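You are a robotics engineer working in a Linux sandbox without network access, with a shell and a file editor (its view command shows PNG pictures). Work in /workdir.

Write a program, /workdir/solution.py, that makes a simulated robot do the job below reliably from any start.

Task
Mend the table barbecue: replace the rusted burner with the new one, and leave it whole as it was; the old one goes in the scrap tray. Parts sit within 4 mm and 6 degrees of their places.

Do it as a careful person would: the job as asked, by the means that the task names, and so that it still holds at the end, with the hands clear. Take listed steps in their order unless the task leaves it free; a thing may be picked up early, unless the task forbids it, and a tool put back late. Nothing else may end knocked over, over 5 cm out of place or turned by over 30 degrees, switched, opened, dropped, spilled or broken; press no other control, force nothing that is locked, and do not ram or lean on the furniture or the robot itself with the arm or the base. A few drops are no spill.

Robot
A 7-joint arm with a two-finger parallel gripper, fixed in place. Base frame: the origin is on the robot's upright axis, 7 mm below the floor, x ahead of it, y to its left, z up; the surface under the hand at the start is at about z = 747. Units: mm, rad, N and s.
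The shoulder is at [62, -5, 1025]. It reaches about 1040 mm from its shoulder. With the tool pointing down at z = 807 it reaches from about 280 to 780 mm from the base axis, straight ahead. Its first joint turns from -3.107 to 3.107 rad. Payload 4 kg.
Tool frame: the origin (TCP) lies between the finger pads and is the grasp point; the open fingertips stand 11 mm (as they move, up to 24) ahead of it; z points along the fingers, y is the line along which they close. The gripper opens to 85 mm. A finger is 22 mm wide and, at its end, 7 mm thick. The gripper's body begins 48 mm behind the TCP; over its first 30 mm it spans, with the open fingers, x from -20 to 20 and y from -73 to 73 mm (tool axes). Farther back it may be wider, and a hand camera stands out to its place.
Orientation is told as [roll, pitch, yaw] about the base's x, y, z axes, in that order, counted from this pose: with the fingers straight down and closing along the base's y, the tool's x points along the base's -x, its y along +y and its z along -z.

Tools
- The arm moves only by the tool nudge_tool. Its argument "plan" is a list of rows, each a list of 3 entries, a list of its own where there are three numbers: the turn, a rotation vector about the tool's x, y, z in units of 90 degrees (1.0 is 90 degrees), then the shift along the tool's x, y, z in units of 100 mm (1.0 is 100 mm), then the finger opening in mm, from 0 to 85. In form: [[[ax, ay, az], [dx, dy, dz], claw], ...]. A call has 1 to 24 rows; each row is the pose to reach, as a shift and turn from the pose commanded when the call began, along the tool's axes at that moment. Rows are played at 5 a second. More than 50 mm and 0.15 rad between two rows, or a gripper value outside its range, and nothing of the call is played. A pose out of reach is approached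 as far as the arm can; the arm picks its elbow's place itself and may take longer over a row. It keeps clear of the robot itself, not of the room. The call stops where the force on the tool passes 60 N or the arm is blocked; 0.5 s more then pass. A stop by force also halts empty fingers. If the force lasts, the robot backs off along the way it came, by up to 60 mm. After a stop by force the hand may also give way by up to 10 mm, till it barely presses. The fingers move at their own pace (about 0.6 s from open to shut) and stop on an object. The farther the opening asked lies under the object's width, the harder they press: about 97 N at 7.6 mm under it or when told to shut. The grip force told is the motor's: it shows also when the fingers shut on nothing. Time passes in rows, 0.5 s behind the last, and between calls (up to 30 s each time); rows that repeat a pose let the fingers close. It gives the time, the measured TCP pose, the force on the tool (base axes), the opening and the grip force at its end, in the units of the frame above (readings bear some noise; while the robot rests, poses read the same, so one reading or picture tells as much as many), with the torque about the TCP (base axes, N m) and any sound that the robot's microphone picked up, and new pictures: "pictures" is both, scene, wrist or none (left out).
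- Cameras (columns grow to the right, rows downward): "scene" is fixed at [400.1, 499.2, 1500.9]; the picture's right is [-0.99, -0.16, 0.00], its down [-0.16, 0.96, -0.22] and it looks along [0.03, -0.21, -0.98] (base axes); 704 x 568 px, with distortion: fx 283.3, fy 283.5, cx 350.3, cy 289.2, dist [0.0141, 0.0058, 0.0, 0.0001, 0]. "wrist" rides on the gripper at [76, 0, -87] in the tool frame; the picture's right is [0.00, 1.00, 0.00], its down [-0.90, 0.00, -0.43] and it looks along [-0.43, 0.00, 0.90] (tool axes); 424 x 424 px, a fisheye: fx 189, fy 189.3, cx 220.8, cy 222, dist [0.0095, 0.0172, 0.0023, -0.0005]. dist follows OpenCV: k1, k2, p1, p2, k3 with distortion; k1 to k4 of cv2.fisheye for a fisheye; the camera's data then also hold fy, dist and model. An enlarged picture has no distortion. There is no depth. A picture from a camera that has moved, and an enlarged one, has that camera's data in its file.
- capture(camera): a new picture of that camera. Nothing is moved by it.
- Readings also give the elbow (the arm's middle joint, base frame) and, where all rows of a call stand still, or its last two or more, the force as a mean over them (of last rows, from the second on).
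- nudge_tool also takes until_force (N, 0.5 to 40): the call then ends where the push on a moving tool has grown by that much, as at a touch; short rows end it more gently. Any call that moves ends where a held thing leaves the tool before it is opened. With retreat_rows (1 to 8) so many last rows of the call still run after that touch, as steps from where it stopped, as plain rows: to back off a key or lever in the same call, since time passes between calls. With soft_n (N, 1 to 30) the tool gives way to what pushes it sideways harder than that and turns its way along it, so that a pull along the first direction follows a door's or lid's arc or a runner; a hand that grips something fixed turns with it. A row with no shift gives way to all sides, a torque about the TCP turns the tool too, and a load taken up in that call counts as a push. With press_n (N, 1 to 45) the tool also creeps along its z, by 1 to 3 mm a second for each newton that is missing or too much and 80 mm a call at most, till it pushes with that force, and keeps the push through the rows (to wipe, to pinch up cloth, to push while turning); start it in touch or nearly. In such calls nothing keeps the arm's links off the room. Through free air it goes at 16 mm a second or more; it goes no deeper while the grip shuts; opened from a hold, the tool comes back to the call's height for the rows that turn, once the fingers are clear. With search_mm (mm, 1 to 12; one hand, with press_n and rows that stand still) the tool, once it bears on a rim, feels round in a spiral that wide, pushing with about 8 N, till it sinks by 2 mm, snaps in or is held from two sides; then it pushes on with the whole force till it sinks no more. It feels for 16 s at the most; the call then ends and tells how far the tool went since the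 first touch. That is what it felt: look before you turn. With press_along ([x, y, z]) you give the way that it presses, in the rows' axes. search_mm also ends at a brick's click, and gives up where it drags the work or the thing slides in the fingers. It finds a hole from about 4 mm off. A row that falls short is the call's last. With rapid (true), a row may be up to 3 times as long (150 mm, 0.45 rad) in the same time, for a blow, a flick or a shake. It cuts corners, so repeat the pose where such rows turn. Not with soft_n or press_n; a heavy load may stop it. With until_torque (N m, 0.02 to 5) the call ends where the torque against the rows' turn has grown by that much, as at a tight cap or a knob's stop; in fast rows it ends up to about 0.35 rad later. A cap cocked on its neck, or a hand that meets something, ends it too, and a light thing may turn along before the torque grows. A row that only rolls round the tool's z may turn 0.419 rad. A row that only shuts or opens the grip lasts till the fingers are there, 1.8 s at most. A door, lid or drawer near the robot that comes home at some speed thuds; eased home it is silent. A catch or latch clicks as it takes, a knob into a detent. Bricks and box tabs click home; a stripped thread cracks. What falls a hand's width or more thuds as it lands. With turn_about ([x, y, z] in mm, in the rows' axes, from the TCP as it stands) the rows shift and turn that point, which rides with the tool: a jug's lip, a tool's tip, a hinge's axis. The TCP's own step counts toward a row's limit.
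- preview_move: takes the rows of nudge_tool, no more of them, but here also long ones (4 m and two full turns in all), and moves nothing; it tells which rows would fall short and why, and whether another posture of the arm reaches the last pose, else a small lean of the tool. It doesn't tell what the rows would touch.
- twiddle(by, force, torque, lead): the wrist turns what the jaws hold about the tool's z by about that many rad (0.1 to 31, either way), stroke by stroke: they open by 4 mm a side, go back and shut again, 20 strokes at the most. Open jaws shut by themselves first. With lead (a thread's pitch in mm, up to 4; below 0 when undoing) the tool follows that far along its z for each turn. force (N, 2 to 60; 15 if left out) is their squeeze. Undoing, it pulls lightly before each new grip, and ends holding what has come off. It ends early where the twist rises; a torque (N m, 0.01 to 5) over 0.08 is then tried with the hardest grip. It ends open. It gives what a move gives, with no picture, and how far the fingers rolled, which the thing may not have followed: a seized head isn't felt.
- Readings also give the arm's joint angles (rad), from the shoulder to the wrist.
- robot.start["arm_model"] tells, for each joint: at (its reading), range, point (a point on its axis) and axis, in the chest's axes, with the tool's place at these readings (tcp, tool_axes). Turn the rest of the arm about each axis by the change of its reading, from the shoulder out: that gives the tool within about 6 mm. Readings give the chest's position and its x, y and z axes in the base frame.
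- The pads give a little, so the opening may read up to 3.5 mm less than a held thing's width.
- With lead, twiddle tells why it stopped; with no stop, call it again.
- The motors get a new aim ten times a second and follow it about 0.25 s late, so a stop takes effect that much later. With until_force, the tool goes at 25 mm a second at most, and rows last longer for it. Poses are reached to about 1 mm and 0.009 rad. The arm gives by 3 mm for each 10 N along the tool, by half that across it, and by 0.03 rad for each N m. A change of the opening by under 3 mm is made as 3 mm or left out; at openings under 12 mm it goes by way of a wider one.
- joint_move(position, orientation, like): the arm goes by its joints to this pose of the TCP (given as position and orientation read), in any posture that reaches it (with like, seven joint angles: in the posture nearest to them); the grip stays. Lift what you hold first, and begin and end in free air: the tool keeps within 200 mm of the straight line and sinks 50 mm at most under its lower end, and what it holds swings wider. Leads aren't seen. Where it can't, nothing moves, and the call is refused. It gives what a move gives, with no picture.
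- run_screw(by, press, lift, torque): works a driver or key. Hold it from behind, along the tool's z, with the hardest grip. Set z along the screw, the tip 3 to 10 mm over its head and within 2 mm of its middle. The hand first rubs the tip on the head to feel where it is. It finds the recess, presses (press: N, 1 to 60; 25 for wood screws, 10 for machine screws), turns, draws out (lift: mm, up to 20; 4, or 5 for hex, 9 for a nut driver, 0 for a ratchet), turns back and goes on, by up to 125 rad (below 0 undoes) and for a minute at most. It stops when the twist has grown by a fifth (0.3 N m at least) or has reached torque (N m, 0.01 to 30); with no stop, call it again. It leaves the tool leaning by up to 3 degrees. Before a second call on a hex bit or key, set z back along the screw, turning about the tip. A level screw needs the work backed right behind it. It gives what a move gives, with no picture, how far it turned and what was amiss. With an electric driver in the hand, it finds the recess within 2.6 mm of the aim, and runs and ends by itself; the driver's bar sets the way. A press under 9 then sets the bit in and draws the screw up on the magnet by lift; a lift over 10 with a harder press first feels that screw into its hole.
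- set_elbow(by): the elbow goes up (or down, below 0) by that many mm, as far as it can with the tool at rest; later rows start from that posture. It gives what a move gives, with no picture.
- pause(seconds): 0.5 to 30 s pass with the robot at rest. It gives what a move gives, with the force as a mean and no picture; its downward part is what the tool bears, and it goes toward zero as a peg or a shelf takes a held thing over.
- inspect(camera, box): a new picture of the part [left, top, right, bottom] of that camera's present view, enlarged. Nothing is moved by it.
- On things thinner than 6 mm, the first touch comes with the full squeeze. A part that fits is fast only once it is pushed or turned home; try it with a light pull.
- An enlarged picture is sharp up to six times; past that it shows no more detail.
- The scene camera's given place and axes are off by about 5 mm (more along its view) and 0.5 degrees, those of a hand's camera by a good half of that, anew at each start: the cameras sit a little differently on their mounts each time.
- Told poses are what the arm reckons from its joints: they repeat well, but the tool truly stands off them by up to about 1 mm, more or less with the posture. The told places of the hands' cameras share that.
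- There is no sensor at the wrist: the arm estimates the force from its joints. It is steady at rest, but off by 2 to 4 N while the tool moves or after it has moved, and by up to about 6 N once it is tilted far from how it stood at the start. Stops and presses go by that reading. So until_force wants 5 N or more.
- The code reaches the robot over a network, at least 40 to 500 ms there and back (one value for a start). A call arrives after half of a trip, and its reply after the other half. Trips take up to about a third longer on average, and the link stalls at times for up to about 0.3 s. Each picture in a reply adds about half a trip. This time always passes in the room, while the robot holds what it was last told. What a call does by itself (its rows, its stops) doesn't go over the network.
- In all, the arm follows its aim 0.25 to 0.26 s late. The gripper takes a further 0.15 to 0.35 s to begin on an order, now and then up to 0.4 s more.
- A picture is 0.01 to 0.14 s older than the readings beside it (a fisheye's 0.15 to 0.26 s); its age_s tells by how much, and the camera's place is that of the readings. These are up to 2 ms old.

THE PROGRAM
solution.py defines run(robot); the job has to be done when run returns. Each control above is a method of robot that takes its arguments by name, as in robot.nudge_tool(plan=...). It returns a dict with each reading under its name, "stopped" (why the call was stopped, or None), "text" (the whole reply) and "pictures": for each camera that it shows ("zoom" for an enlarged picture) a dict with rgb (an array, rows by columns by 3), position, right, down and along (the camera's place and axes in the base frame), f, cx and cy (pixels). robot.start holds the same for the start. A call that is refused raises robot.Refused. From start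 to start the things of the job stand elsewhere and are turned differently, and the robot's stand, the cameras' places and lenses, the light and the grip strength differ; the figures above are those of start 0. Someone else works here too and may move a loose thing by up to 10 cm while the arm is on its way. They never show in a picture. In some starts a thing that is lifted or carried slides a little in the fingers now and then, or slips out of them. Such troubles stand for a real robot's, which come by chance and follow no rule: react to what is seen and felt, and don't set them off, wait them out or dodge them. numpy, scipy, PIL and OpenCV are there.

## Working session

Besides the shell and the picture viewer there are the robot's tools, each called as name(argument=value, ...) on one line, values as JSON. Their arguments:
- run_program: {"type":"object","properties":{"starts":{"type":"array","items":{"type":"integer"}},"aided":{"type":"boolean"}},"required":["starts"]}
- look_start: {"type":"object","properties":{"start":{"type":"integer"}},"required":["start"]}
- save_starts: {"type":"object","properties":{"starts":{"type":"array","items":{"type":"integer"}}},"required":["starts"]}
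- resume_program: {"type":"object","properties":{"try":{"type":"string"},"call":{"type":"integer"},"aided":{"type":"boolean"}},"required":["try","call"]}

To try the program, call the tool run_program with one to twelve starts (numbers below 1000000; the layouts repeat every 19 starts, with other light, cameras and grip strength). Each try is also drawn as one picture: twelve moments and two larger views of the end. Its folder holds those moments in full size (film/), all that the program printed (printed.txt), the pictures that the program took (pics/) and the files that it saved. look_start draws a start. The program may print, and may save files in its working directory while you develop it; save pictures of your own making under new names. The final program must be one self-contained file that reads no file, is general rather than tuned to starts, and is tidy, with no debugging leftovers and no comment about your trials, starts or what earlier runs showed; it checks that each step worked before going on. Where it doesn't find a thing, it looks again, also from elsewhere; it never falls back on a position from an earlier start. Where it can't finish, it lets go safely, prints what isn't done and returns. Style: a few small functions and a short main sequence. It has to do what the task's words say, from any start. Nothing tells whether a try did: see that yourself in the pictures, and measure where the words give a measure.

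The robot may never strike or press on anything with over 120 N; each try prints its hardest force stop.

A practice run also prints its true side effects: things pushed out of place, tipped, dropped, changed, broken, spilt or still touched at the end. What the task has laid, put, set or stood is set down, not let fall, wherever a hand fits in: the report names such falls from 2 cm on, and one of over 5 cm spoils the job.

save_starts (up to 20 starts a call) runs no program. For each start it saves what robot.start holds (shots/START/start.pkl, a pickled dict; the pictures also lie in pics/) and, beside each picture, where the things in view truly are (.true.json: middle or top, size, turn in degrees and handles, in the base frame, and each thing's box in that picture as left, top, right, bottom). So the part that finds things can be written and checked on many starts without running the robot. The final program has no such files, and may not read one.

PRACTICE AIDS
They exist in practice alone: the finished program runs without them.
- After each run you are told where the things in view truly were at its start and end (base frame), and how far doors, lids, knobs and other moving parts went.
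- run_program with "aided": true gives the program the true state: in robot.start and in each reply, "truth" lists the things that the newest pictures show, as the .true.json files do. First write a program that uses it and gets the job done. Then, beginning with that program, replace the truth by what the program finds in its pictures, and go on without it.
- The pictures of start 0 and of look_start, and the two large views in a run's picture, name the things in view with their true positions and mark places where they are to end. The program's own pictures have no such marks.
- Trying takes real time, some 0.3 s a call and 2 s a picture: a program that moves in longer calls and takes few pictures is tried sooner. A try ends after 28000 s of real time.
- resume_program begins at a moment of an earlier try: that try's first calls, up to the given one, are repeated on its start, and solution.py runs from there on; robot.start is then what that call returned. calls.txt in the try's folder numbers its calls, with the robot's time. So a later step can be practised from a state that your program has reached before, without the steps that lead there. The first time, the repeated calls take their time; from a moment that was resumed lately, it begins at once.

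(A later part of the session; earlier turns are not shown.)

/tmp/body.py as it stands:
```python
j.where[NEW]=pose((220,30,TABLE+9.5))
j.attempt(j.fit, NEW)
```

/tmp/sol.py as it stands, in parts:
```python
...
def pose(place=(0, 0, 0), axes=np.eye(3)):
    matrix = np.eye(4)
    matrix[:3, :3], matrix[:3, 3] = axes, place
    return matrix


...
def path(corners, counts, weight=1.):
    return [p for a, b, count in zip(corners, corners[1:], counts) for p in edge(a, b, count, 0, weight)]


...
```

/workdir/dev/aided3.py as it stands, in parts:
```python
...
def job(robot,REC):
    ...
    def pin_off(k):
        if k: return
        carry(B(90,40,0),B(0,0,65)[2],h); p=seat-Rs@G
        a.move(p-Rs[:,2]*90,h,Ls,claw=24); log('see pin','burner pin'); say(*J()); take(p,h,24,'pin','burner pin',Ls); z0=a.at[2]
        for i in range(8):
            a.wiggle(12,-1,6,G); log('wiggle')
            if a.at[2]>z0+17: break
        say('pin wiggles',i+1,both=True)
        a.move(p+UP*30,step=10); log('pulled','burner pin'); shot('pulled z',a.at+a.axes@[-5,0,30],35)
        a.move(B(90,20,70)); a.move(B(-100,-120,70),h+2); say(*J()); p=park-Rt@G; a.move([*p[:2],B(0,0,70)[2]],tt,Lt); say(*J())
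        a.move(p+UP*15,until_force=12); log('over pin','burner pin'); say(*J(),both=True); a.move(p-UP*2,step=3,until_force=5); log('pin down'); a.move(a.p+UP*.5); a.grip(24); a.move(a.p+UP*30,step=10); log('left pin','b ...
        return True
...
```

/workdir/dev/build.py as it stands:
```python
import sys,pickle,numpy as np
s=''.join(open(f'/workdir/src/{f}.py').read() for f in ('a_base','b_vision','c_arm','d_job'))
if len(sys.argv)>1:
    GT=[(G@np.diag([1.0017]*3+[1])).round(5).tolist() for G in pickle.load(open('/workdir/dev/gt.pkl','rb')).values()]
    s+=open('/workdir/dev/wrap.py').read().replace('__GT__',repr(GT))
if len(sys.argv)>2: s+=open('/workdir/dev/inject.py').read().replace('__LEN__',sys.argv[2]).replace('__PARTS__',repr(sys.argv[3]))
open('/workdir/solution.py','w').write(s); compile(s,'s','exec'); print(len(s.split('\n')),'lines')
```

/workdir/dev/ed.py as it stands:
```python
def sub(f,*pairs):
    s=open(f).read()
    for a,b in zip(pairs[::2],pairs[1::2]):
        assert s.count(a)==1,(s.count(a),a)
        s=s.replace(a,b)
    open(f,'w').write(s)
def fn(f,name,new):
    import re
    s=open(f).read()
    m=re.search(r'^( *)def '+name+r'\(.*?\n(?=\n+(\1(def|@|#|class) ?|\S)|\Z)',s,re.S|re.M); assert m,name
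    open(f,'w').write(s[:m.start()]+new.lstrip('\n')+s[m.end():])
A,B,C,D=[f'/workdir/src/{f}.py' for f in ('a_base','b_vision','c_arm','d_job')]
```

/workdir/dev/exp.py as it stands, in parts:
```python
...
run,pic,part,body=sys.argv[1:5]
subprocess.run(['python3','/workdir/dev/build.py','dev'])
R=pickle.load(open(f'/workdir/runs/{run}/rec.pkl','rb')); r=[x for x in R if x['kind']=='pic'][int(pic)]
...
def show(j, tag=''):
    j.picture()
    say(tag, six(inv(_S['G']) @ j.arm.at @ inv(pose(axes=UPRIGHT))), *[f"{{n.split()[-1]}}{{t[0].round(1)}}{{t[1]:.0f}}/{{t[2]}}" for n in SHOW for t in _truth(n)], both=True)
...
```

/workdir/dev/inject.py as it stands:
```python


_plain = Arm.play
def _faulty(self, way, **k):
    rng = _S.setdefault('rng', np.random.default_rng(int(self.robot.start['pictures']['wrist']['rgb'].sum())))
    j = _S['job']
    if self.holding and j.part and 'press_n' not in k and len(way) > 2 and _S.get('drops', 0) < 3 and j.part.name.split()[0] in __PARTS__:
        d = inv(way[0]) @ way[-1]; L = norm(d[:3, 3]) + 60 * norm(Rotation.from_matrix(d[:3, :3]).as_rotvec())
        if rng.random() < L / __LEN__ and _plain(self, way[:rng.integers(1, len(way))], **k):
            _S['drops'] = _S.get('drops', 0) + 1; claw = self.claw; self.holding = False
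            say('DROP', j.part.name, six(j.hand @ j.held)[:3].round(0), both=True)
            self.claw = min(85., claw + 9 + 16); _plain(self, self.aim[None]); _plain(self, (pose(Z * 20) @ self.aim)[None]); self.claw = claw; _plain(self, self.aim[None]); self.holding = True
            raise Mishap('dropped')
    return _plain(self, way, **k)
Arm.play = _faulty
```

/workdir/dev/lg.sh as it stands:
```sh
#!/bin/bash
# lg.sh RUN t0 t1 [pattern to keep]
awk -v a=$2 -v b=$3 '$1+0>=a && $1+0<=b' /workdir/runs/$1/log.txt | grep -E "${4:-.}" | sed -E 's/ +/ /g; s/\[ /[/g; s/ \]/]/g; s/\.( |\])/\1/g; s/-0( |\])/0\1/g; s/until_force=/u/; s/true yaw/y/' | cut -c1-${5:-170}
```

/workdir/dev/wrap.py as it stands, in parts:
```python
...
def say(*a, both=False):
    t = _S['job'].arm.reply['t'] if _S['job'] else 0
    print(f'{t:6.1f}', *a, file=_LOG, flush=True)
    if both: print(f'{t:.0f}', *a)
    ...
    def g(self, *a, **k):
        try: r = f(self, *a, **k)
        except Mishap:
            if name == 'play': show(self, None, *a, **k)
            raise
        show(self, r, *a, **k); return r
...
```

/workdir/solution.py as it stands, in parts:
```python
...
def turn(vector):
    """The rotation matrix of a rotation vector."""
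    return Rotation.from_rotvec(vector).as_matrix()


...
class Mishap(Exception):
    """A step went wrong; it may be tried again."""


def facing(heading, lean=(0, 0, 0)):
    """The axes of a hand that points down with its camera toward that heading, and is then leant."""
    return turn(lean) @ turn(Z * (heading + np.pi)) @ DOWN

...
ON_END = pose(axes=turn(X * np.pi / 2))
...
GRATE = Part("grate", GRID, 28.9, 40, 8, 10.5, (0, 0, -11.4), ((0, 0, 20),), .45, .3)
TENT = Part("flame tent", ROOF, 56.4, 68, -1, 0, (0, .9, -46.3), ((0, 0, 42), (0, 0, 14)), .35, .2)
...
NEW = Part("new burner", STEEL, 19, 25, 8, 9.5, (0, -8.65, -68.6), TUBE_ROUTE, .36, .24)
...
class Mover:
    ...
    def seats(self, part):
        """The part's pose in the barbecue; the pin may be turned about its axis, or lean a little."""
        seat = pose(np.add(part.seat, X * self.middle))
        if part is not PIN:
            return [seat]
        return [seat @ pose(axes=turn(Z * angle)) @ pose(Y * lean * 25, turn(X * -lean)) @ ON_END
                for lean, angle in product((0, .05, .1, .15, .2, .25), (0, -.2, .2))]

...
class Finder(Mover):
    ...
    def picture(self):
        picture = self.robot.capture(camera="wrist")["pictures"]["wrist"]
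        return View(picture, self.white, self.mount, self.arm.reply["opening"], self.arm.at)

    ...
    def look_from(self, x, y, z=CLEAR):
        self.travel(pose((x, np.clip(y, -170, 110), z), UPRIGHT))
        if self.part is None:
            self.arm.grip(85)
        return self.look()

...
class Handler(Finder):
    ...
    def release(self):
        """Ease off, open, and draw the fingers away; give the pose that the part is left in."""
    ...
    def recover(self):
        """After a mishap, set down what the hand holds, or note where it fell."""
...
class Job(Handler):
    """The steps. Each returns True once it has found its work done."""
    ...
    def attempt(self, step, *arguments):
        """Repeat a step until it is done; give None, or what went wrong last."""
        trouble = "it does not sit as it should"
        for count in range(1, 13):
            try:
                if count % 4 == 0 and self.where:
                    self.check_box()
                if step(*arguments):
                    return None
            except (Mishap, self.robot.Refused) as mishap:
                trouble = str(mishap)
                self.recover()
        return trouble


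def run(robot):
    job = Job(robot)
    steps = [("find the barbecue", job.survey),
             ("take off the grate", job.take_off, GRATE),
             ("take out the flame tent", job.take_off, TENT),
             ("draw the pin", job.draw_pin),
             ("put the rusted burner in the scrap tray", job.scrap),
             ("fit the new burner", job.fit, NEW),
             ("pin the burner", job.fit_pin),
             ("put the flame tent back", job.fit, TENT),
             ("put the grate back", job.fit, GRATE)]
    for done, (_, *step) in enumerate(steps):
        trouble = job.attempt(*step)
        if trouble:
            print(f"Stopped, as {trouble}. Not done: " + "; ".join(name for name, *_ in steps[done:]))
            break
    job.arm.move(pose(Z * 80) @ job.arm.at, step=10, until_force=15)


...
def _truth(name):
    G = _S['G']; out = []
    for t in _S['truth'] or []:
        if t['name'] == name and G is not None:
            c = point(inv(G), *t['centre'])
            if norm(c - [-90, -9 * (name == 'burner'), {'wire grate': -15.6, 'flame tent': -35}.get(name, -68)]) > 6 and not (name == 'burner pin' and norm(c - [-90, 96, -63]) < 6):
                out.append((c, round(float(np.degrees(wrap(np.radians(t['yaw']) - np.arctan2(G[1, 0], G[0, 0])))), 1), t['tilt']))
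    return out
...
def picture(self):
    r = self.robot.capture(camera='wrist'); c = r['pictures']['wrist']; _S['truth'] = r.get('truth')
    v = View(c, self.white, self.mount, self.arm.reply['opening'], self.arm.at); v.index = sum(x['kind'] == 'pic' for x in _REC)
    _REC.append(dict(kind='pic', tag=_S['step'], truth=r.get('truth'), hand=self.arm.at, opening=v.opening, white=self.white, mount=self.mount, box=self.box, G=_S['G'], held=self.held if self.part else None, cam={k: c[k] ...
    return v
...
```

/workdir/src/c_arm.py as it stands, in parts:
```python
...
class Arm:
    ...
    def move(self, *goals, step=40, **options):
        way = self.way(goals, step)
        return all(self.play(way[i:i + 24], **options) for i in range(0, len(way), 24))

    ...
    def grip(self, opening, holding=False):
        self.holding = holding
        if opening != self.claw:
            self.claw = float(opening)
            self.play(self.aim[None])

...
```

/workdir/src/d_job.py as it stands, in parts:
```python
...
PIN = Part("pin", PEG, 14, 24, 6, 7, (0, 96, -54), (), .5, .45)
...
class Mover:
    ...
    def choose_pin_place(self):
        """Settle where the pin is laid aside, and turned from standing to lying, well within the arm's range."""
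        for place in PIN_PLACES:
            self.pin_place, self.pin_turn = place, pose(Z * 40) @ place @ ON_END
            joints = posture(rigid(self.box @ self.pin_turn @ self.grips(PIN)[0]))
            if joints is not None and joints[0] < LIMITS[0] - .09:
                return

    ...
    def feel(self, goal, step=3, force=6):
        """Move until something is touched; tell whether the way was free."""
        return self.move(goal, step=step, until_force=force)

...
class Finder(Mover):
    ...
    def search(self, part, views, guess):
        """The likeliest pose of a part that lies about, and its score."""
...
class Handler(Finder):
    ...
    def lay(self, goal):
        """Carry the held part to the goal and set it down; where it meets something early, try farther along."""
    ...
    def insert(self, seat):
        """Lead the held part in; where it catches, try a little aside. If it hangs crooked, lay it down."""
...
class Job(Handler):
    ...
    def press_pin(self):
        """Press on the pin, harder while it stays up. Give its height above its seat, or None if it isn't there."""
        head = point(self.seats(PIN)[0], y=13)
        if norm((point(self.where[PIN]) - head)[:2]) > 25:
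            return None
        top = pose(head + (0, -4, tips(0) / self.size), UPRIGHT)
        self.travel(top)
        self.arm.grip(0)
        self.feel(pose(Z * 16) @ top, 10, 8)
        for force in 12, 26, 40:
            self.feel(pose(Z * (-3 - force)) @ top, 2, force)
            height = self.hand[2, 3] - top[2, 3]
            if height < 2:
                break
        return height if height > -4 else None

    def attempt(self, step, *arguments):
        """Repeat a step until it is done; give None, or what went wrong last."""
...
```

run_program(starts=[87,98,115], aided=true)

```text
start 87: the program ran to its end; ended at 674 s after 306 calls; force stops 0; side effects: none; picture: runs/068_start87/film.png
truly, at the start (base frame, mm): burner middle [575.0, 317.0, 751.0], turned -64.0 degrees; flame tent middle [293.0, 546.0, 831.0], turned -51.0 degrees; flame tent middle [401.0, 414.0, 831.0], turned -51.0 degrees; wire grate middle [293.0, 546.0, 850.0], turned -51.0 degrees; wire grate middle [401.0, 414.0, 850.0], turned -51.0 degrees; scrap top [626.0, 188.0, 746.0], turned -55.0 degrees; second barbecue dial middle [285.0, 319.0, 801.0], turned to 0.0 degrees (shut 0.0, open 90.0); table barbecue middle [343.0, 476.0, 804.0], turned -51.0 degrees; first barbecue dial middle [177.0, 450.0, 801.0], turned to 0.0 degrees (shut 0.0, open 90.0)
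truly, at the end (base frame, mm): burner middle [575.0, 317.0, 751.0], turned -64.0 degrees; flame tent middle [293.0, 546.0, 831.0], turned -51.0 degrees; flame tent middle [290.0, 548.0, 879.0], turned -19.0 degrees; wire grate middle [293.0, 546.0, 850.0], turned -51.0 degrees; wire grate middle [294.0, 547.0, 862.0], turned -51.0 degrees; burner pin middle [483.0, 483.0, 814.0], turned -32.0 degrees; rusted burner middle [397.0, 410.0, 800.0], turned -51.0 degrees; scrap top [626.0, 188.0, 746.0], turned -55.0 degrees; second barbecue dial middle [285.0, 319.0, 801.0], turned to 0.0 degrees (shut 0.0, open 90.0); table barbecue middle [343.0, 476.0, 804.0], turned -51.0 degrees; first barbecue dial middle [177.0, 450.0, 801.0], turned to 0.0 degrees (shut 0.0, open 90.0); scrap tray middle [626.0, 188.0, 761.0], turned -55.0 degrees
truly, parts that move: second barbecue dial turns from 0 (shut) to 90 (open) degrees: 0 at the start, 0 to 0 on the way, 0 at the end; first barbecue dial turns from 0 (shut) to 90 (open) degrees: 0 at the start, 0 to 0 on the way, 0 at the end
146 MISHAP draw_pin : the part slipped out
228 MISHAP draw_pin : something is in the way to the pin
667 draw_pin x 12
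Stopped, as something is in the way to the pin. Not done: draw the pin; put the rusted burner in the scrap tray; fit the new burner; pin the burner; put the flame tent back; put the grate back
673 END grate[-90   1  -3]-0/0 tent[-93  -1  15]32/0 burner[ 284   77 -120]-13/0 pin[ 88 113 -53]19/45 burner[ 90  -6 -68]-0/0 tray[ 423   33 -109]-4/0

start 98: the program ran to its end; ended at 527 s after 257 calls; force stops 0; side effects: none; picture: runs/068_start98/film.png
truly, at the start (base frame, mm): burner middle [495.0, 405.0, 754.0], turned 129.0 degrees; flame tent middle [241.0, 642.0, 839.0], turned -49.0 degrees; flame tent middle [361.0, 506.0, 839.0], turned -49.0 degrees; wire grate middle [241.0, 642.0, 859.0], turned -49.0 degrees; wire grate middle [361.0, 506.0, 859.0], turned -49.0 degrees; scrap top [562.0, 267.0, 748.0], turned -39.0 degrees; first barbecue dial middle [121.0, 536.0, 806.0], turned to 0.0 degrees (shut 0.0, open 90.0); second barbecue dial middle [241.0, 400.0, 806.0], turned to 0.0 degrees (shut 0.0, open 90.0); table barbecue middle [296.0, 570.0, 809.0], turned -49.0 degrees
truly, at the end (base frame, mm): burner middle [234.0, 636.0, 805.0], turned -49.0 degrees; flame tent middle [241.0, 642.0, 839.0], turned -49.0 degrees; flame tent middle [362.0, 506.0, 839.0], turned -48.0 degrees; wire grate middle [241.0, 642.0, 859.0], turned -49.0 degrees; wire grate middle [361.0, 506.0, 859.0], turned -48.0 degrees; rusted burner middle [564.0, 270.0, 758.0], turned -38.0 degrees; scrap top [562.0, 267.0, 748.0], turned -39.0 degrees; second barbecue dial middle [241.0, 400.0, 806.0], turned to 0.0 degrees (shut 0.0, open 90.0); table barbecue middle [296.0, 570.0, 809.0], turned -49.0 degrees; first barbecue dial middle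 [121.0, 536.0, 806.0], turned to 0.0 degrees (shut 0.0, open 90.0); scrap tray middle [562.0, 267.0, 762.0], turned -39.0 degrees; leaflet middle [760.0, 524.0, 879.0], turned -42.0 degrees
truly, parts that move: first barbecue dial turns from 0 (shut) to 90 (open) degrees: 0 at the start, 0 to 0 on the way, 0 at the end; second barbecue dial turns from 0 (shut) to 90 (open) degrees: 0 at the start, 0 to 0 on the way, 0 at the end
526 END grate[ 90   0 -15]1/0 tent[ 90   1 -35]1/0 burner[ 90  -8 -69]-0/0 burner[ 398   -4 -115]11/0 tray[ 399   -7 -111]10/0

start 115: the program ran to its end; ended at 517 s after 255 calls; force stops 0; side effects: none; picture: runs/068_start115/film.png
truly, at the start (base frame, mm): burner middle [477.0, 389.0, 754.0], turned -49.0 degrees; flame tent middle [212.0, 639.0, 838.0], turned -46.0 degrees; flame tent middle [338.0, 511.0, 838.0], turned -46.0 degrees; wire grate middle [212.0, 639.0, 858.0], turned -46.0 degrees; wire grate middle [338.0, 511.0, 858.0], turned -46.0 degrees; scrap top [554.0, 273.0, 748.0], turned -41.0 degrees; second barbecue dial middle [225.0, 400.0, 806.0], turned to 0.0 degrees (shut 0.0, open 90.0); table barbecue middle [270.0, 571.0, 809.0], turned -46.0 degrees; first barbecue dial middle [99.0, 528.0, 806.0], turned to 0.0 degrees (shut 0.0, open 90.0); scrap tray middle [554.0, 273.0, 763.0], turned -41.0 degrees
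truly, at the end (base frame, mm): burner middle [206.0, 633.0, 805.0], turned -46.0 degrees; flame tent middle [212.0, 639.0, 838.0], turned -46.0 degrees; flame tent middle [338.0, 511.0, 838.0], turned -46.0 degrees; wire grate middle [212.0, 639.0, 858.0], turned -46.0 degrees; wire grate middle [338.0, 511.0, 858.0], turned -45.0 degrees; rusted burner middle [556.0, 275.0, 758.0], turned -41.0 degrees; scrap top [554.0, 273.0, 748.0], turned -41.0 degrees; second barbecue dial middle [225.0, 400.0, 806.0], turned to 0.0 degrees (shut 0.0, open 90.0); table barbecue middle [270.0, 571.0, 809.0], turned -46.0 degrees; first barbecue dial middle [99.0, 528.0, 806.0], turned to 0.0 degrees (shut 0.0, open 90.0); scrap tray middle [554.0, 273.0, 763.0], turned -41.0 degrees; leaflet middle [746.0, 556.0, 887.0], turned -43.0 degrees
truly, parts that move: second barbecue dial turns from 0 (shut) to 90 (open) degrees: 0 at the start, 0 to 0 on the way, 0 at the end; first barbecue dial turns from 0 (shut) to 90 (open) degrees: 0 at the start, 0 to 0 on the way, 0 at the end
517 END grate[ 90   0 -15]0/0 tent[ 90   0 -35]-0/0 burner[ 90  -9 -68]-0/0 burner[ 411  -10 -115]4/0 tray[ 411  -12 -110]4/0
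```

```bash
cd /workdir && for r in runs/068*; do echo; echo == $r; awk '/STEP fit_pin/{on=1} /STEP fit flame/{on=0} on' $r/log.txt | grep -E 'force=5 |press_n|MISHAP|heard' | sed -E 's/ +/ /g; s/\[ /[/g; s/ \]/]/g; s/until_force=5//; s/STOP//' | awk '{print $3,$4,$5,$NF}' | tr '\n' ';'; done
```

```text
== runs/068_start115
[97.9 77. -20.8 g15;[96.6 76.3 -21.4 g15;[96.3 77.7 -21. g15;[95.9 75.2 -20.9 g15;[96.3 77.7 -21.1 g14;[96. 74.6 -20.8 g15;[96.4 77.2 -21. g14;[95.9 75.5 -21. g14;[96.8 76.5 -21.5 g15;[96.7 78. -20.9 g14;[96.1 74.5 -21.4 g14;[90.9 75.8 -31.5 g14;[90.2 76.6 -34.5 g15;[89.6 77.5 -42.5 press_n=16;[89.8 92.6 -16.7 snap;
== runs/068_start87

== runs/068_start98
[97.7 78. -19.8 g16;[96.8 77.9 -19.7 g16;[95.6 79.1 -19.6 g16;[96. 76.9 -19.8 g16;[96.2 80.1 -19.8 g16;[95.9 76.1 -19.8 g17;[96.2 78.7 -19.8 g16;[96.1 77.2 -19.7 g17;[95.7 78.4 -19.8 g16;[96.1 80.2 -19.8 g16;[96.6 75.9 -19.9 g16;[89.8 76.7 -26.4 g16;[89.9 78.7 -42.5 snap;
```

```bash
cd /workdir && dev/lg.sh 068_start87 128 230 '>|MISHAP|STOP|PEG' 140 | grep -vE " 30000 " | head -70; echo; dev/lg.sh 066_start87 130 185 'u11|press_n|MISHAP|STOP|PEG' 140; echo;  dev/lg.sh 067_start87 130 235 'u11|press_n|MISHAP|STOP|PEG' 140; echo;  dev/lg.sh 046_start87 100 235 'u11|press_n|MISHAP' 140
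```

```text
 128.7 > [89.8 63.2 130.3 44.8 -0.2 0] F [-2 -1 0] M [-0.2 -0.4 -0.2] o 0.0 g16 
 130.6 > [89.2 63.8 61.8 45.1 0.2 -0.1] F [-2 -1 0] M [-0.2 -0.4 -0.2] o 0.0 g17 
 132.0 > [89.3 63.7 61.6 45.1 0.2 -0.1] F [-2 0 0] M [-0.2 -0.3 -0.2] o 22.8 
 136.0 > [89.6 64.4 -26 45.1 0.2 -0.1] F [-3 0 1] M [-0.2 -0.4 -0.3] o 22.8 u10 
 137.8 > [90.2 77.1 -38.2 45.1 0.1 -0.3] F [0 0 1] M [-0.5 -0.4 0.1] o 22.8 u6 
 139.1 > [90.5 76.9 -38.1 45.2 0.2 0.2] F [0 1 1] M [-0.4 -0.4 -0.2] o 13.2 g16 
 143.0 > [90.7 77.7 -32.5 44.8 0.1 0.2] F [-2 -1 -2] M [-0.3 -0.6 -0.4] o 13.2 g17 STOP u11 
 145.7 > [92.6 78.8 -10.4 45.4 1.9 5.4] F [-3 1 0] M [-0.3 -0.4 0] o 4.0 STOP press_n=12 heard: pop stopped in row 11: the held thing left t
 145.7 STOP stopped in row 11: the held thing left the tool; the command
 145.7 MISHAP draw_pin : the part slipped out
 148.8 > [92.9 78.3 -11.6 45.3 1.8 5.3] F [-3 1 0] M [-0.3 -0.4 -0.1] o 22.8 
 150.5 > [92.8 78.2 129.9 45.3 1.8 5.3] F [-2 -2 0] M [-0.3 -0.4 -0.2] o 22.8 
 156.0 > [89.8 91.9 130.3 0 -0.3 0] F [0 -1 0] M [0.2 -0.4 0] o 22.8 
 158.0 > [89.8 92.4 62.1 0 0.4 0] F [-2 0 2] M [-0.2 -0.4 0] o 22.8 
 159.3 > [89.8 92.4 61.8 0 0.4 0] F [-2 0 2] M [-0.2 -0.4 0] o 0.0 g16 
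 162.3 > [90.1 92.1 -0.1 0 0.4 0] F [-2 0 1] M [0 -0.4 0.1] o 0.0 g16 u8 
 166.0 > [89.6 92 -31.5 -0.1 -0.1 0] F [-1 0 1] M [-0.2 -0.3 0] o 0.0 g16 u12 
 168.2 > [157.1 32.2 63 0.2 0.1 0] F [0 0 0] M [0 -0.1 0.1] o 0.0 g17 
 169.9 > [157.4 31.5 62.1 0 0 0] F [0 -1 -1] M [0.1 -0.1 0.1] o 85.2 
 172.0 > [87.5 32.7 62.1 0 -0.2 0] F [-2 0 -1] M [-0.1 -0.3 0.1] o 85.2 
 172.0 PEG [14, 15] 3000 0.29 [78.1 114.4 -75.7 -1.2 0.1 -11.4] ERR [-11.8 -7.1 -22.1] y 17.7 tilt 45 0.2s
 172.0 PEG [14, 15] 20000 0.24 [82.6 115.7 -85.2 -0.2 0.1 -28] ERR [-9.7 -4.9 -31.7] y 17.7 tilt 45 0.2s
 172.0 PEG [14, 15] 20000 0.42 [84.6 114.9 -52.3 41.9 -12.9 -32.4] ERR [-7.1 -3.2 -5] y 17.7 tilt 45 0.2s
 172.0 PEG [14, 15] 1500 0.23 [82.7 115.6 -88 0 0 -28] ERR [-9.6 -5 -34.5] y 17.7 tilt 45 0.1s
 175.2 > [157.1 66.6 61.3 -0.1 0.2 -0.1] F [-3 -1 0] M [-0.2 -0.5 -0.1] o 85.2 
 177.3 > [87 67.3 61.8 0 -0.2 -0.1] F [-1 -1 0] M [0.1 -0.4 -0.1] o 85.2 
 177.3 PEG [16, 17] 3000 0.22 [80.4 112.9 -78.4 -1.3 0.1 -17.6] ERR [-10.4 -8.3 -24.7] y 17.7 tilt 45 0.2s
 177.3 PEG [16, 17] 20000 0.28 [82.6 105.3 -87.8 -0.1 0 81.9] ERR [3.4 -8.6 -34.3] y 17.7 tilt 45 0.2s
 177.3 PEG [16, 17] 20000 0.35 [83.9 108.1 -56.7 31.1 -7.2 -25.5] ERR [-7.5 -11.4 -8] y 17.7 tilt 45 0.2s
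 177.3 PEG [16, 17] 1500 0.18 [82.4 111.2 -88 0 0 -27.9] ERR [-9.8 -9.4 -34.5] y 17.7 tilt 45 0.1s
 181.2 > [295 32 62 0.1 0.2 0.1] F [-2 -2 -2] M [0.1 -0.5 -0.1] o 85.2 
 183.3 > [224.7 32 61.8 0.1 0 -0.1] F [1 -2 1] M [0.2 0.2 0] o 85.2 
 183.3 PEG [18, 19] 3000 0.02 [228.1 114.6 -121.3 0 0 -13.2] ERR [138 -6.8 -67.9] y 17.7 tilt 45 0.2s
 183.3 PEG [18, 19] 20000 0.16 [279.2 48 -121.7 0 0 -14.8] ERR [188.8 -73.4 -68.2] y 17.7 tilt 45 0.2s
 183.3 PEG [18, 19] 20000 0.16 [279.1 47.4 -122.7 -0.1 0 -14.6] ERR [188.8 -74 -69.2] y 17.7 tilt 45 0.2s
 183.3 PEG [18, 19] 1500 0.16 [272.3 19.1 -121.6 0 0 168.1] ERR [186.2 -84.8 -68.1] y 17.7 tilt 45 0.1s
 188.7 > [-120.5 28 95.4 0 0 -0.2] F [-1 0 0] M [-0.1 -0.4 0.1] o 85.2 
 191.6 > [-51.8 27.7 94.6 -0.1 -0.1 -0.1] F [0 0 2] M [-0.1 -0.2 0] o 85.2 
 191.6 PEG [20, 21] 3000 0.27 [-78.3 89.1 2.4 0 -1 179.3] ERR [-166.2 -14.6 56] y 17.7 tilt 45 0.2s
 191.6 PEG [20, 21] 20000 0.33 [53.8 113.1 -3 -0.1 0.1 -77] ERR [-43 -1.6 50.5] y 17.7 tilt 45 0.2s
 191.6 PEG [20, 21] 20000 0.30 [-101 106.1 5.9 -0.9 0 -2.2] ERR [-189.4 -15.5 59.5] y 17.7 tilt 45 0.2s
 191.6 PEG [20, 21] 1500 0.09 [72.8 98.5 -88 0 0 163.5] ERR [-12.7 -5.6 -34.5] y 17.7 tilt 45 0.1s
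 195.6 > [158.5 -83.6 61.7 0 0.1 -0.2] F [-2 -1 0] M [0.3 -0.4 0.1] o 85.2 
 198.5 > [90 -84 61.7 -0.1 -0.1 0.2] F [-1 -1 1] M [0 -0.3 0] o 85.2 
 198.5 PEG [22, 23] 3000 0.11 [102 -28.4 -90.2 0.4 0 13] ERR [16 -149.8 -36.8] y 17.7 tilt 45 0.2s
 198.5 PEG [22, 23] 20000 0.11 [101.9 -28.2 -88.7 0.1 0 13.3] ERR [16 -149.6 -35.3] y 17.7 tilt 45 0.2s
 198.5 PEG [22, 23] 20000 0.11 [102.5 -28.5 -90 3.4 0.3 11.8] ERR [16.3 -150 -37.1] y 17.7 tilt 45 0.2s
 198.5 PEG [22, 23] 1500 0.10 [102.2 -28.1 -88 0 0 13.2] ERR [16.2 -149.6 -34.5] y 17.7 tilt 45 0.1s
 202.3 > [164.4 110.3 62.6 -0.4 0 0.1] F [0 -1 0] M [0.1 -0.1 0] o 85.2 
 204.6 > [93.7 110.6 62.2 0.3 0 -0.1] F [0 0 0] M [0 -0.2 0] o 85.2 
 204.6 PEG [24, 25] 3000 0.01 [82.9 220.1 -121.8 0 0 76.3] 0.2s
 204.6 PEG [24, 25] 20000 0.11 [156.7 279.3 -121.7 0 0 2.4] 0.2s
 204.6 PEG [24, 25] 20000 0.13 [155.4 335.9 -110.1 1.2 0.1 2.8] 0.2s
 204.6 PEG [24, 25] 1500 0.11 [156.7 279.3 -121.6 0 0 2.5] 0.1s
 208.0 > [163.7 26.4 62.1 0.4 0 0.1] F [0 -1 0] M [0.1 -0.1 0] o 85.2 
 210.1 > [93.4 28.3 61.4 0.1 -0.1 0.1] F [-1 -1 0] M [0.2 -0.3 0] o 85.2 
 210.1 PEG [26, 27] 3000 0.24 [77 117.2 -81.4 0.2 0.1 -158.7] ERR [-14.3 12.9 -27.9] y 17.7 tilt 45 0.2s
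 210.1 PEG [26, 27] 20000 0.24 [81.3 116.5 -84.6 -0.3 0.1 -26.4] ERR [-10.7 -4.2 -31.1] y 17.7 tilt 45 0.2s
 210.1 PEG [26, 27] 20000 0.45 [84.6 115.1 -52.5 38.8 -10.7 -29.6] ERR [-7 -3.5 -4.8] y 17.7 tilt 45 0.2s
 210.1 PEG [26, 27] 1500 0.23 [81.5 116.8 -88 0 0 -27.2] ERR [-10.6 -3.9 -34.5] y 17.7 tilt 45 0.1s
 213.8 > [93.8 29.7 129 0.1 0.1 0] F [1 -2 1] M [0.1 0 -0.1] o 85.2 
 219.3 > [76.5 92.7 128.8 40.2 -4.2 -27.4] F [-1 0 0] M [0.1 -0.4 -0.1] o 85.2 
 221.2 > [75.9 92.3 62.7 40.7 -4.3 -26.7] F [0 0 2] M [-0.4 0 -0.2] o 85.2 
 222.6 > [75.2 92.1 62.6 40.6 -4.3 -26.8] F [-1 0 1] M [-0.4 -0.1 -0.2] o 22.8 
 226.6 > [76 92.6 -21.5 40.8 -4.2 -26.6] F [-2 -2 3] M [0 -0.5 -0.2] o 22.3 u10 
 227.8 > [75.7 91.8 -21.5 40.9 -4.1 -27] F [0 -2 1] M [-0.3 -0.2 0] o 22.3 STOP u6 
 227.8 MISHAP draw_pin : something is in the way to the pin

 144.0 > [87.2 79.4 -14.9 45.8 -1.5 -4.9] F [-2 -2 1] M [-0.1 -0.5 -0.3] o 4.0 STOP press_n=12 stopped in row 5: the held thing left the too
 144.0 STOP stopped in row 5: the held thing left the tool; the commande
 144.0 MISHAP draw_pin : the part slipped out
 164.0 > [90 93.1 -15.6 0.5 0.1 -0.1] F [-1 0 2] M [-0.1 -0.2 0] o 0.0 g16 STOP u12 

 143.9 > [90 77.2 -21.6 45.4 -0.1 0.1] F [-2 -2 3] M [-0.3 -0.3 -0.3] o 4.0 STOP u11 stopped in row 22: the held thing left the tool; the co
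 143.9 STOP stopped in row 22: the held thing left the tool; the command
 143.9 MISHAP draw_pin : the part slipped out
 165.1 > [89.1 92.7 -15.5 0.1 0 0.3] F [-2 -1 2] M [-0.1 -0.3 0] o 0.0 g16 STOP u12 
 189.3 > [86.3 79 -15.5 45.4 -0.4 -1.7] F [-2 -1 1] M [-0.2 -0.2 -0.2] o 4.0 STOP press_n=12 stopped in row 4: the held thing left the tool;
 189.3 STOP stopped in row 4: the held thing left the tool; the commande
 189.3 MISHAP draw_pin : the part slipped out
 210.9 > [90 93.1 -15.7 0.4 -0.1 -0.1] F [-1 -4 1] M [0.4 -0.1 0] o 0.0 g16 STOP u12 

 136.4 > [90.6 76.6 57.1 44.8 -0.3 0.1] F [-1 -1 1] M [-0.3 -0.4 -0.2] o 13.2 g16 press_n=12 heard: pop 
```

```bash
cd /workdir && cat > dev/pull.py <<'E'
import re,glob,sys
rows=[]
for f in sorted(glob.glob('/workdir/runs/*/log.txt')):
    r=f.split('/')[-2]
    if int(r[:3])<int(sys.argv[1]): continue
    on=False; out=[]; g=None; z0=None
    for l in open(f):
        if 'STEP' in l: on='draw_pin' in l; z0=None
        m=re.match(r'\s*\S+\s+> \[([^\]]*)\] F \[([^\]]*)\]',l)
        if on and m:
            v=[float(x) for x in m.group(1).split()]; F=[float(x) for x in m.group(2).split()]
            G=re.search(r'o 1\d\.\d g(\d+)',l)
            if z0 is None:
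                if G and v[0]>60: z0=v[2]; g=int(G.group(1)); out.append('|')
            elif v[0]>60:
                h=re.search(r'heard: (\w+)',l)
                out.append(f"{v[2]-z0:.1f}{'w' if 'press_n' in l else ''}{'S' if 'STOP' in l else ''}{'L' if 'left' in l else ''}"+(f'({F[2]:.0f})' if abs(F[2])>3 else '')+(':'+h.group(1) if h else ''))
    if out: rows.append((g,r[:3],r[9:],*out))
for r in sorted(rows): print(*r)
E
python3 dev/pull.py 46
```

```text
14 066 98 | 9.7(-4) 80.8w:pop
15 046 98 | 9.5(-4) 77.8w:pop
15 068 98 | 9.6(-4) 79.5w:pop
16 046 87 | 12.2 95.4w:pop
16 065 1028 | 11.6 95.2w:pop
16 066 1028 | 11.3 95.5w:pop
16 066 87 | 9.0(-7) 23.4wSL 20.1 | 8.4(-9) 95.9w:pop
16 067 1028 | 11.2 96.2w:pop
16 068 87 | 5.6S 27.7wSL:pop 26.5
17 067 87 | 15.7SL 15.8 | 9.1(-8) 22.3wSL 20.2 | 13.1 95.9w:pop
18 046 101 | 10.6 88.3w:pop
18 047 115 | 11.4 91.2w:pop
18 068 115 | 3.5S 83.8w:pop
23 054 128 | 10.7 85.7w:pop
25 057 136 | 10.1 90.8w:pop
27 054 130 | 12.0 93.5w:pop
28 054 125 | 1.0S 85.5w:pop
28 057 134 | 10.8 81.3w:pop
29 057 146 | 10.9 96.0w:pop
32 057 139 | 0.4S 78.5w:pop
32 061 154 | 9.8 96.8w:pop
33 046 104 | 2.7S(-4) 78.8w:pop
33 054 131 | 0.2S(4) 80.1w:pop
34 047 107 | 10.4(-4) 79.7w:pop
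34 047 111 | 10.4 93.0w:pop
34 057 135 | 11.0 96.8w:pop
34 057 138 | 13.9:pop 93.0w
34 057 141 | 0.2S 40.9w:pop
36 054 120 | 12.4:pop 88.7w
37 054 123 | 11.2 87.1w:pop
40 046 89 | 0.3S 87.2w:pop
40 057 132 | 9.0 94.5w:pop
44 057 140 | 10.3 92.1w:pop
44 061 173 | 0.0S 4.0w(-11) 52.5w(-4):pop
46 054 126 | 1.7S(-8) 51.1w:pop
47 046 105 | 10.9 76.3w:pop
47 047 109 | 10.2 85.8w:pop
48 047 114 | 10.2 99.3w:pop
48 054 121 | 10.6 92.9w:pop
48 054 122 | 9.4 92.4w:pop
51 065 1036 | 13.7:pop 91.8w
52 065 1007 | 14.0:pop 99.0w
53 054 124 | 10.5 91.8w:pop
53 065 1085 | 9.7(-5) 72.5w:pop
54 047 112 | 11.0 91.2w:pop
55 047 110 | 10.6 88.2w:pop
56 057 148 | 0.3S 70.4w:pop
58 066 108 | 10.9(-4) 91.2w:pop
59 047 108 | 10.0 96.9w:pop
60 046 103 | 10.5 91.7w:pop
60 054 129 | 0.5S 80.4w:pop
60 057 142 | 10.4 87.9w:pop
61 047 116 | 13.7:pop 71.3w
61 065 1004 | 10.2(-4) 93.3w:pop
62 047 117 | 10.0 90.7w:pop
64 056 133 | 0.1S 87.3w:pop
65 047 106 | 9.8 95.7w:pop
66 054 127 | 14.2:pop 97.1w
66 056 143 | 10.9 91.4w:pop
70 056 147 | 9.8 11.0(-4) 57.8w:pop
70 057 137 | 10.1 95.4w:pop
74 046 102 | 0.4S(-12) 4.4w(-13) 50.0w:pop
76 056 151 | 1.4S(-4) 75.2w:pop
80 047 113 | 11.0 94.5w:pop
```

```bash
cd /workdir && cat dev/exp.py | head -40; python3 - <<'E'
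import sys; sys.path.insert(0,'/workdir/dev')
from ed import *
sub(D,'''        return height if height > -4 else None
''','''        if height > -4:
            return height
        self.clear_shelf(top)
        return None

    def clear_shelf(self, above):
        """Feel for the shank of a pin that has toppled back, with its head under a ledge, and lay it on the table."""
        self.move(above)
        self.arm.grip(26 * self.size)
        self.feel(pose((0, -1, -26)) @ above, 2)
        self.arm.grip(0, holding=True)
        if self.arm.reply["opening"] > 1:
            self.part, self.held = PIN, inv(self.hand) @ pose((self.middle, 117, -60))
            self.feel(pose((0, -25, 3)) @ self.hand, 3, 10)
            self.lay(self.pin_place)
''')
E
grep -E " (47[0-9])\.[0-9] s" runs/065_start1028/calls.txt; grep -E " (49[0-9])\.[0-9] s" runs/067_start87/calls.txt;  grep -E " (1[45][0-9])\.[0-9] s" runs/068_start87/calls.txt
```

```text
# exp.py RUN PIC PART body.py : dev build whose run() restores the job at that picture and runs the body
import sys,pickle,numpy as np,subprocess,textwrap
run,pic,part,body=sys.argv[1:5]
subprocess.run(['python3','/workdir/dev/build.py','dev'])
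R=pickle.load(open(f'/workdir/runs/{run}/rec.pkl','rb')); r=[x for x in R if x['kind']=='pic'][int(pic)]
L=lambda a: 'None' if a is None else f'np.array({np.round(a,6).tolist()})'
where={}; n=-1
for x in R:
    n+=x['kind']=='pic'
    if n>int(pic): break
    if x['kind']=='locate': where[x['shape']]=x['at']
s=f'''
def show(j, tag=''):
    j.picture()
    say(tag, six(inv(_S['G']) @ j.arm.at @ inv(pose(axes=UPRIGHT))), *[f"{{n.split()[-1]}}{{t[0].round(1)}}{{t[1]:.0f}}/{{t[2]}}" for n in SHOW for t in _truth(n)], both=True)
SHOW = ['burner', 'burner pin']
def _run(robot):
    j = job = _S['job'] = Job(robot); _S['G'] = {L(r['G'])}; j.box, j.white, j.mount = {L(r['box'])}, {L(r['white'])}, {L(r['mount'])}
    j.where = {{p: j.seats(p)[0] for p in (GRATE, TENT, OLD, NEW, PIN)}}; j.tray = {L(where.get('BOWL'))} if {'BOWL' in where} else j.tray
    j.part, j.held = {part}, {L(r['held'])}
    j.arm.claw = j.part.width * j.size - 9 if j.part else float(min(85, robot.start['opening'])); j.arm.holding = bool(j.part)
'''+textwrap.indent(open(body).read(),'    ')
open('/workdir/solution.py','a').write(s)
229 470.9 s nudge_tool
230 472.5 s pause
231 474.1 s nudge_tool
232 479.1 s joint_move
224 491.1 s nudge_tool
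225 493.7 s nudge_tool
226 499.3 s joint_move
68 143.0 s nudge_tool
69 145.7 s nudge_tool
70 147.3 s pause
71 148.8 s nudge_tool
72 150.5 s nudge_tool
73 156.0 s joint_move
74 158.0 s nudge_tool
75 159.3 s nudge_tool
```

```bash
cd /workdir && python3 - <<'E'
import sys; sys.path.insert(0,'/workdir/dev')
from ed import *
sub(D,'self.arm.grip(26 * self.size)','self.arm.grip(21 * self.size)','pose((0, -1, -26)) @ above','pose((0, -1, -27)) @ above','if self.arm.reply["opening"] > 1:','if 1 < self.arm.reply["opening"] < 17:')
E
cat > dev/body_shelf.py <<'E'
j.choose_pin_place()
show(j, 'start')
say(j.attempt(j.fit_pin), both=True)
show(j, 'end')
E
python3 dev/exp.py 065_start1028 40 None dev/body_shelf.py
```

```text
1249 lines
```

resume_program(try="065_start1028", call=232, aided=true)

```text
start 1028: the program ran to its end; ended at 4284 s after 1864 calls; force stops 0; side effects: tg firebox was pushed out of place; picture: runs/069_start1028/film.png
truly, at the start (base frame, mm): burner middle [317.0, 450.0, 745.0], turned 137.0 degrees; flame tent middle [60.0, 625.0, 823.0], turned -42.0 degrees; flame tent middle [185.0, 513.0, 823.0], turned -42.0 degrees; wire grate middle [60.0, 625.0, 842.0], turned -42.0 degrees; wire grate middle [185.0, 513.0, 842.0], turned -42.0 degrees; scrap top [395.0, 317.0, 740.0], turned -52.0 degrees; first barbecue dial middle [-39.0, 515.0, 793.0], turned to 0.0 degrees (shut 0.0, open 90.0); second barbecue dial middle [86.0, 403.0, 793.0], turned to 0.0 degrees (shut 0.0, open 90.0)
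truly, at the end (base frame, mm): burner middle [131.0, 593.0, 777.0], turned -44.0 degrees; flame tent middle [14.0, 681.0, 823.0], turned -42.0 degrees; flame tent middle [6.0, 683.0, 871.0], turned -14.0 degrees; wire grate middle [13.0, 683.0, 842.0], turned -42.0 degrees; wire grate middle [13.0, 684.0, 854.0], turned -42.0 degrees; rusted burner middle [163.0, 553.0, 789.0], turned 107.0 degrees; scrap top [395.0, 317.0, 740.0], turned -52.0 degrees; table barbecue middle [72.0, 622.0, 796.0], turned -42.0 degrees; scrap tray middle [395.0, 317.0, 753.0], turned -52.0 degrees
truly, parts that move: first barbecue dial turns from 0 (shut) to 90 (open) degrees: 0 at the start, 0 to 0 on the way, 0 at the end; second barbecue dial turns from 0 (shut) to 90 (open) degrees: 0 at the start, 0 to 0 on the way, 0 at the end
470 start [ 89.9  91.2 130.3  -0.1  -0.2   0. ] burner[ 48.   25.8 -84.7]-1/0 pin[ 89.6  67.5 -87.9]-5/90
523 MISHAP fit_pin : the pin needs a new grip
672 MISHAP fit new burner : the part slipped out
731 MISHAP fit new burner : the new burner is not to be seen
758 MISHAP fit new burner : something is in the way to the new burner
1039 fit new burner x 12
1039 MISHAP fit_pin : the pin does not go into its hole
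1428 MISHAP fit new burner : something is in the way to the new burner
1756 fit new burner x 12
1756 MISHAP fit_pin : the pin does not go into its hole
1807 MISHAP fit_pin : the pin needs a new grip
2088 MISHAP fit new burner : the new burner is not to be seen
2227 MISHAP fit new burner : something is in the way to the new burner
2473 fit new burner x 12
2473 MISHAP fit_pin : the pin does not go into its hole
2519 MISHAP fit_pin : the part slipped out
2574 MISHAP fit_pin : the pin needs a new grip
2931 MISHAP fit new burner : something is in the way to the new burner
3272 fit new burner x 12
3272 MISHAP fit_pin : the pin does not go into its hole
3684 MISHAP fit new burner : something is in the way to the new burner
4032 fit new burner x 12
4032 MISHAP fit_pin : the pin does not go into its hole
4231 MISHAP fit_pin : the pin is not to be seen
4281 fit_pin x 12
4281 the pin is not to be seen
4281 end [ -74.4 -122.    62.6    0.1   -0.    -0.3] burner[-10.4  25.2 -84.7]-2/41
4283 END grate[-169   12  -15]-0/0 grate[-169   13   -2]-0/0 tent[-166   12  -36]-0/0 tent[-174    7   16]28/0 burner[-10  25 -85]-2/41 burner[ 44  16 -72]149/118 tray[ 397   -6 -110]-10/0
```

```bash
cd /workdir && grep -nE "> \[ *3[5-9][0-9]\.|> \[ *4[0-4][0-9]\." runs/069_start1028/log.txt | grep -E " g[0-9]" | head -5 | cut -c1-160; dev/lg.sh 069_start1028 520 800 'MISHAP|STEEL|released|STOP' 150 | grep -vE " (20000|30000) " | grep -v "u5" | head -50
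```

```text
 522.7 released
 522.7 MISHAP fit_pin : the pin needs a new grip
 639.9 released
 653.2 STEEL [6, 7] 3000 0.14 [97.8 13.5 -68.8 -0.3 0 2.2] ERR [49.8 -12.3 15.9] y -1.1 tilt 0 0.5s
 653.2 STEEL [6, 7] 1500 0.29 [48 12.2 -85.5 0 0 -3.8] ERR [0 -13.6 -0.8] y -1.1 tilt 0 0.2s
 668.1 STEEL [8] 1500 0.22 [47.8 11.6 -85.2 -0.4 0 -3.9] ERR [-0.2 -14.2 -0.5] y -1.1 tilt 0 0.2s
 668.1 STEEL [9] 1500 0.22 [47.9 12.7 -84.3 0.1 0 -4.1] ERR [-0.1 -13.1 0.4] y -1.1 tilt 0 0.2s
 672.2 > [93.1 51.6 -35.4 -0.3 10.7 0.1] F [0 -2 1] M [0.2 -0.2 -0.2] o 9.6 STOP u14 stopped in row 4: the held thing left the tool; the commanded pos
 672.2 STOP stopped in row 4: the held thing left the tool; the commande
 672.2 MISHAP fit new burner : the part slipped out
 681.8 STEEL [10, 11] 3000 0.16 [95.5 14 -68.7 -0.2 0 -4.8] ERR [9.8 -9.8 16] y 1.9 tilt 41 0.4s
 688.8 STEEL [12, 13] 3000 0.14 [104.6 36.3 -84.1 0.5 0 -5.6] ERR [18.9 12.5 0.6] y 1.9 tilt 41 0.4s
 697.0 STEEL [14, 15] 3000 0.02 [207.7 -48.4 -117.1 0.9 0.1 3.4] ERR [121.9 -72.2 -32.4] y 1.9 tilt 41 0.4s
 697.0 STEEL [14, 15] 1500 0.06 [218.7 138.1 -119.1 0 0 55.2] ERR [133 114.3 -34.4] y 1.9 tilt 41 0.3s
 705.6 STEEL [16, 17] 3000 0.20 [-59.4 5.9 1.4 0 0 7.2] ERR [-145.1 -17.9 86.1] y 1.9 tilt 41 0.4s
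 705.6 STEEL [16, 17] 1500 0.20 [-59.4 6.1 1 0 0 7.2] ERR [-145.1 -17.7 85.7] y 1.9 tilt 41 0.2s
 714.4 STEEL [18, 19] 3000 0.14 [82.5 -147.7 -85.5 0.2 0 -5.2] ERR [-3.3 -171.5 -0.8] y 1.9 tilt 41 0.4s
 723.0 STEEL [20, 21] 3000 -0.00 [103.4 210.4 -119.9 -0.8 0 -11.9] ERR [17.7 186.6 -35.2] y 1.9 tilt 41 0.4s
 723.0 STEEL [20, 21] 1500 0.18 [219 229.1 -119.1 0 0 82.2] ERR [133.2 205.3 -34.4] y 1.9 tilt 41 0.2s
 731.2 STEEL [22, 23] 3000 0.17 [93.8 14.1 -69.7 0.2 0 -4.8] ERR [8.1 -9.7 15] y 1.9 tilt 41 0.4s
 731.2 STEEL [22, 23] 1500 0.18 [111.3 53 -85.5 0 0 -11.5] ERR [25.6 29.2 -0.8] y 1.9 tilt 41 0.2s
 731.2 MISHAP fit new burner : the new burner is not to be seen
 741.4 STEEL [24, 25] 3000 0.25 [91 -149.3 -82.9 0.3 0.6 90.6] ERR [5.3 -173.1 1.8] y 1.9 tilt 41 0.4s
 757.9 > [90.9 -147.9 25.9 0.6 0.6 90.4] F [0 0 2] M [0.2 -0.4 -0.1] o 23.9 STOP u10 
 757.9 MISHAP fit new burner : something is in the way to the new burner
 776.9 STEEL [28, 29] 3000 0.24 [71.4 -148.9 -82.3 -0.2 0.1 90.9] ERR [-14.4 -172.7 2.4] y 1.9 tilt 41 0.4s
 793.1 > [71.2 -147.7 25.8 -0.1 0.1 90.9] F [0 -1 1] M [0.1 -0.3 -0.1] o 23.6 STOP u10 
 793.1 MISHAP fit new burner : something is in the way to the new burner
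```

```bash
cd /workdir && python3 - <<'E'
import sys; sys.path.insert(0,'/workdir/dev')
from ed import *
sub(C,'''    """A step went wrong; it may be tried again."""
''','''    """A step went wrong; it may be tried again."""


class Stuck(Exception):
    """A step went wrong time after time; the job ends here."""
''')
sub(D,'''        """Repeat a step until it is done; give None, or what went wrong last."""''','''        """Repeat a step until it is done."""''',
'''                if step(*arguments):
                    return None
''','''                if step(*arguments):
                    return
''','''                self.recover()
        return trouble
''','''                self.recover()
        raise Stuck(trouble)
''','''        trouble = job.attempt(*step)
        if trouble:
            print(''','''        try:
            job.attempt(*step)
        except Stuck as trouble:
            print(''')
E
cat > dev/topple.py <<'E'

def show(j, tag=''):
    j.picture()
    say(tag, *[f"{n.split()[-1]}{t[0].round(0)}{t[1]:.0f}/{t[2]}" for n in ['burner pin'] for t in _truth(n)], both=True)
_carry = Job.carry; _T = []
def carry(self, goal):
    if goal is self.pin_turn and _T:
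        lean, side, dy = _T.pop()
        tip = pose((self.middle, 96 + dy, -66), turn(X * lean) @ turn(Y * side))
        at = tip @ pose(Z * 31) @ ON_END
        self.feel(pose(Z * 15) @ at @ inv(self.held), 8, 8); self.feel(at @ inv(self.held), 2, 5)
        self.release(); self.where[PIN] = self.seats(PIN)[0]; self.look_from(90, 30); show(self, 'toppled')
        raise Mishap('dropped')
    return _carry(self, goal)
Job.carry = carry
def _run(robot):
    j = Job(robot)
    j.attempt(j.survey); j.attempt(j.take_off, GRATE); j.attempt(j.take_off, TENT); j.where[NEW] = j.seats(NEW)[0]
    Job.fit = lambda self, part: True
    for t in __LIST__:
        _T.append(t)
        j.attempt(j.draw_pin); show(j, 'drawn'); j.attempt(j.fit_pin)
E
python3 dev/build.py dev; sed 's/__LIST__/[(-.25, 0, 0), (-.25, 0, 6), (.15, 0, -5), (-.25, .1, -6)]/' dev/topple.py >> solution.py
```

```text
1254 lines
```

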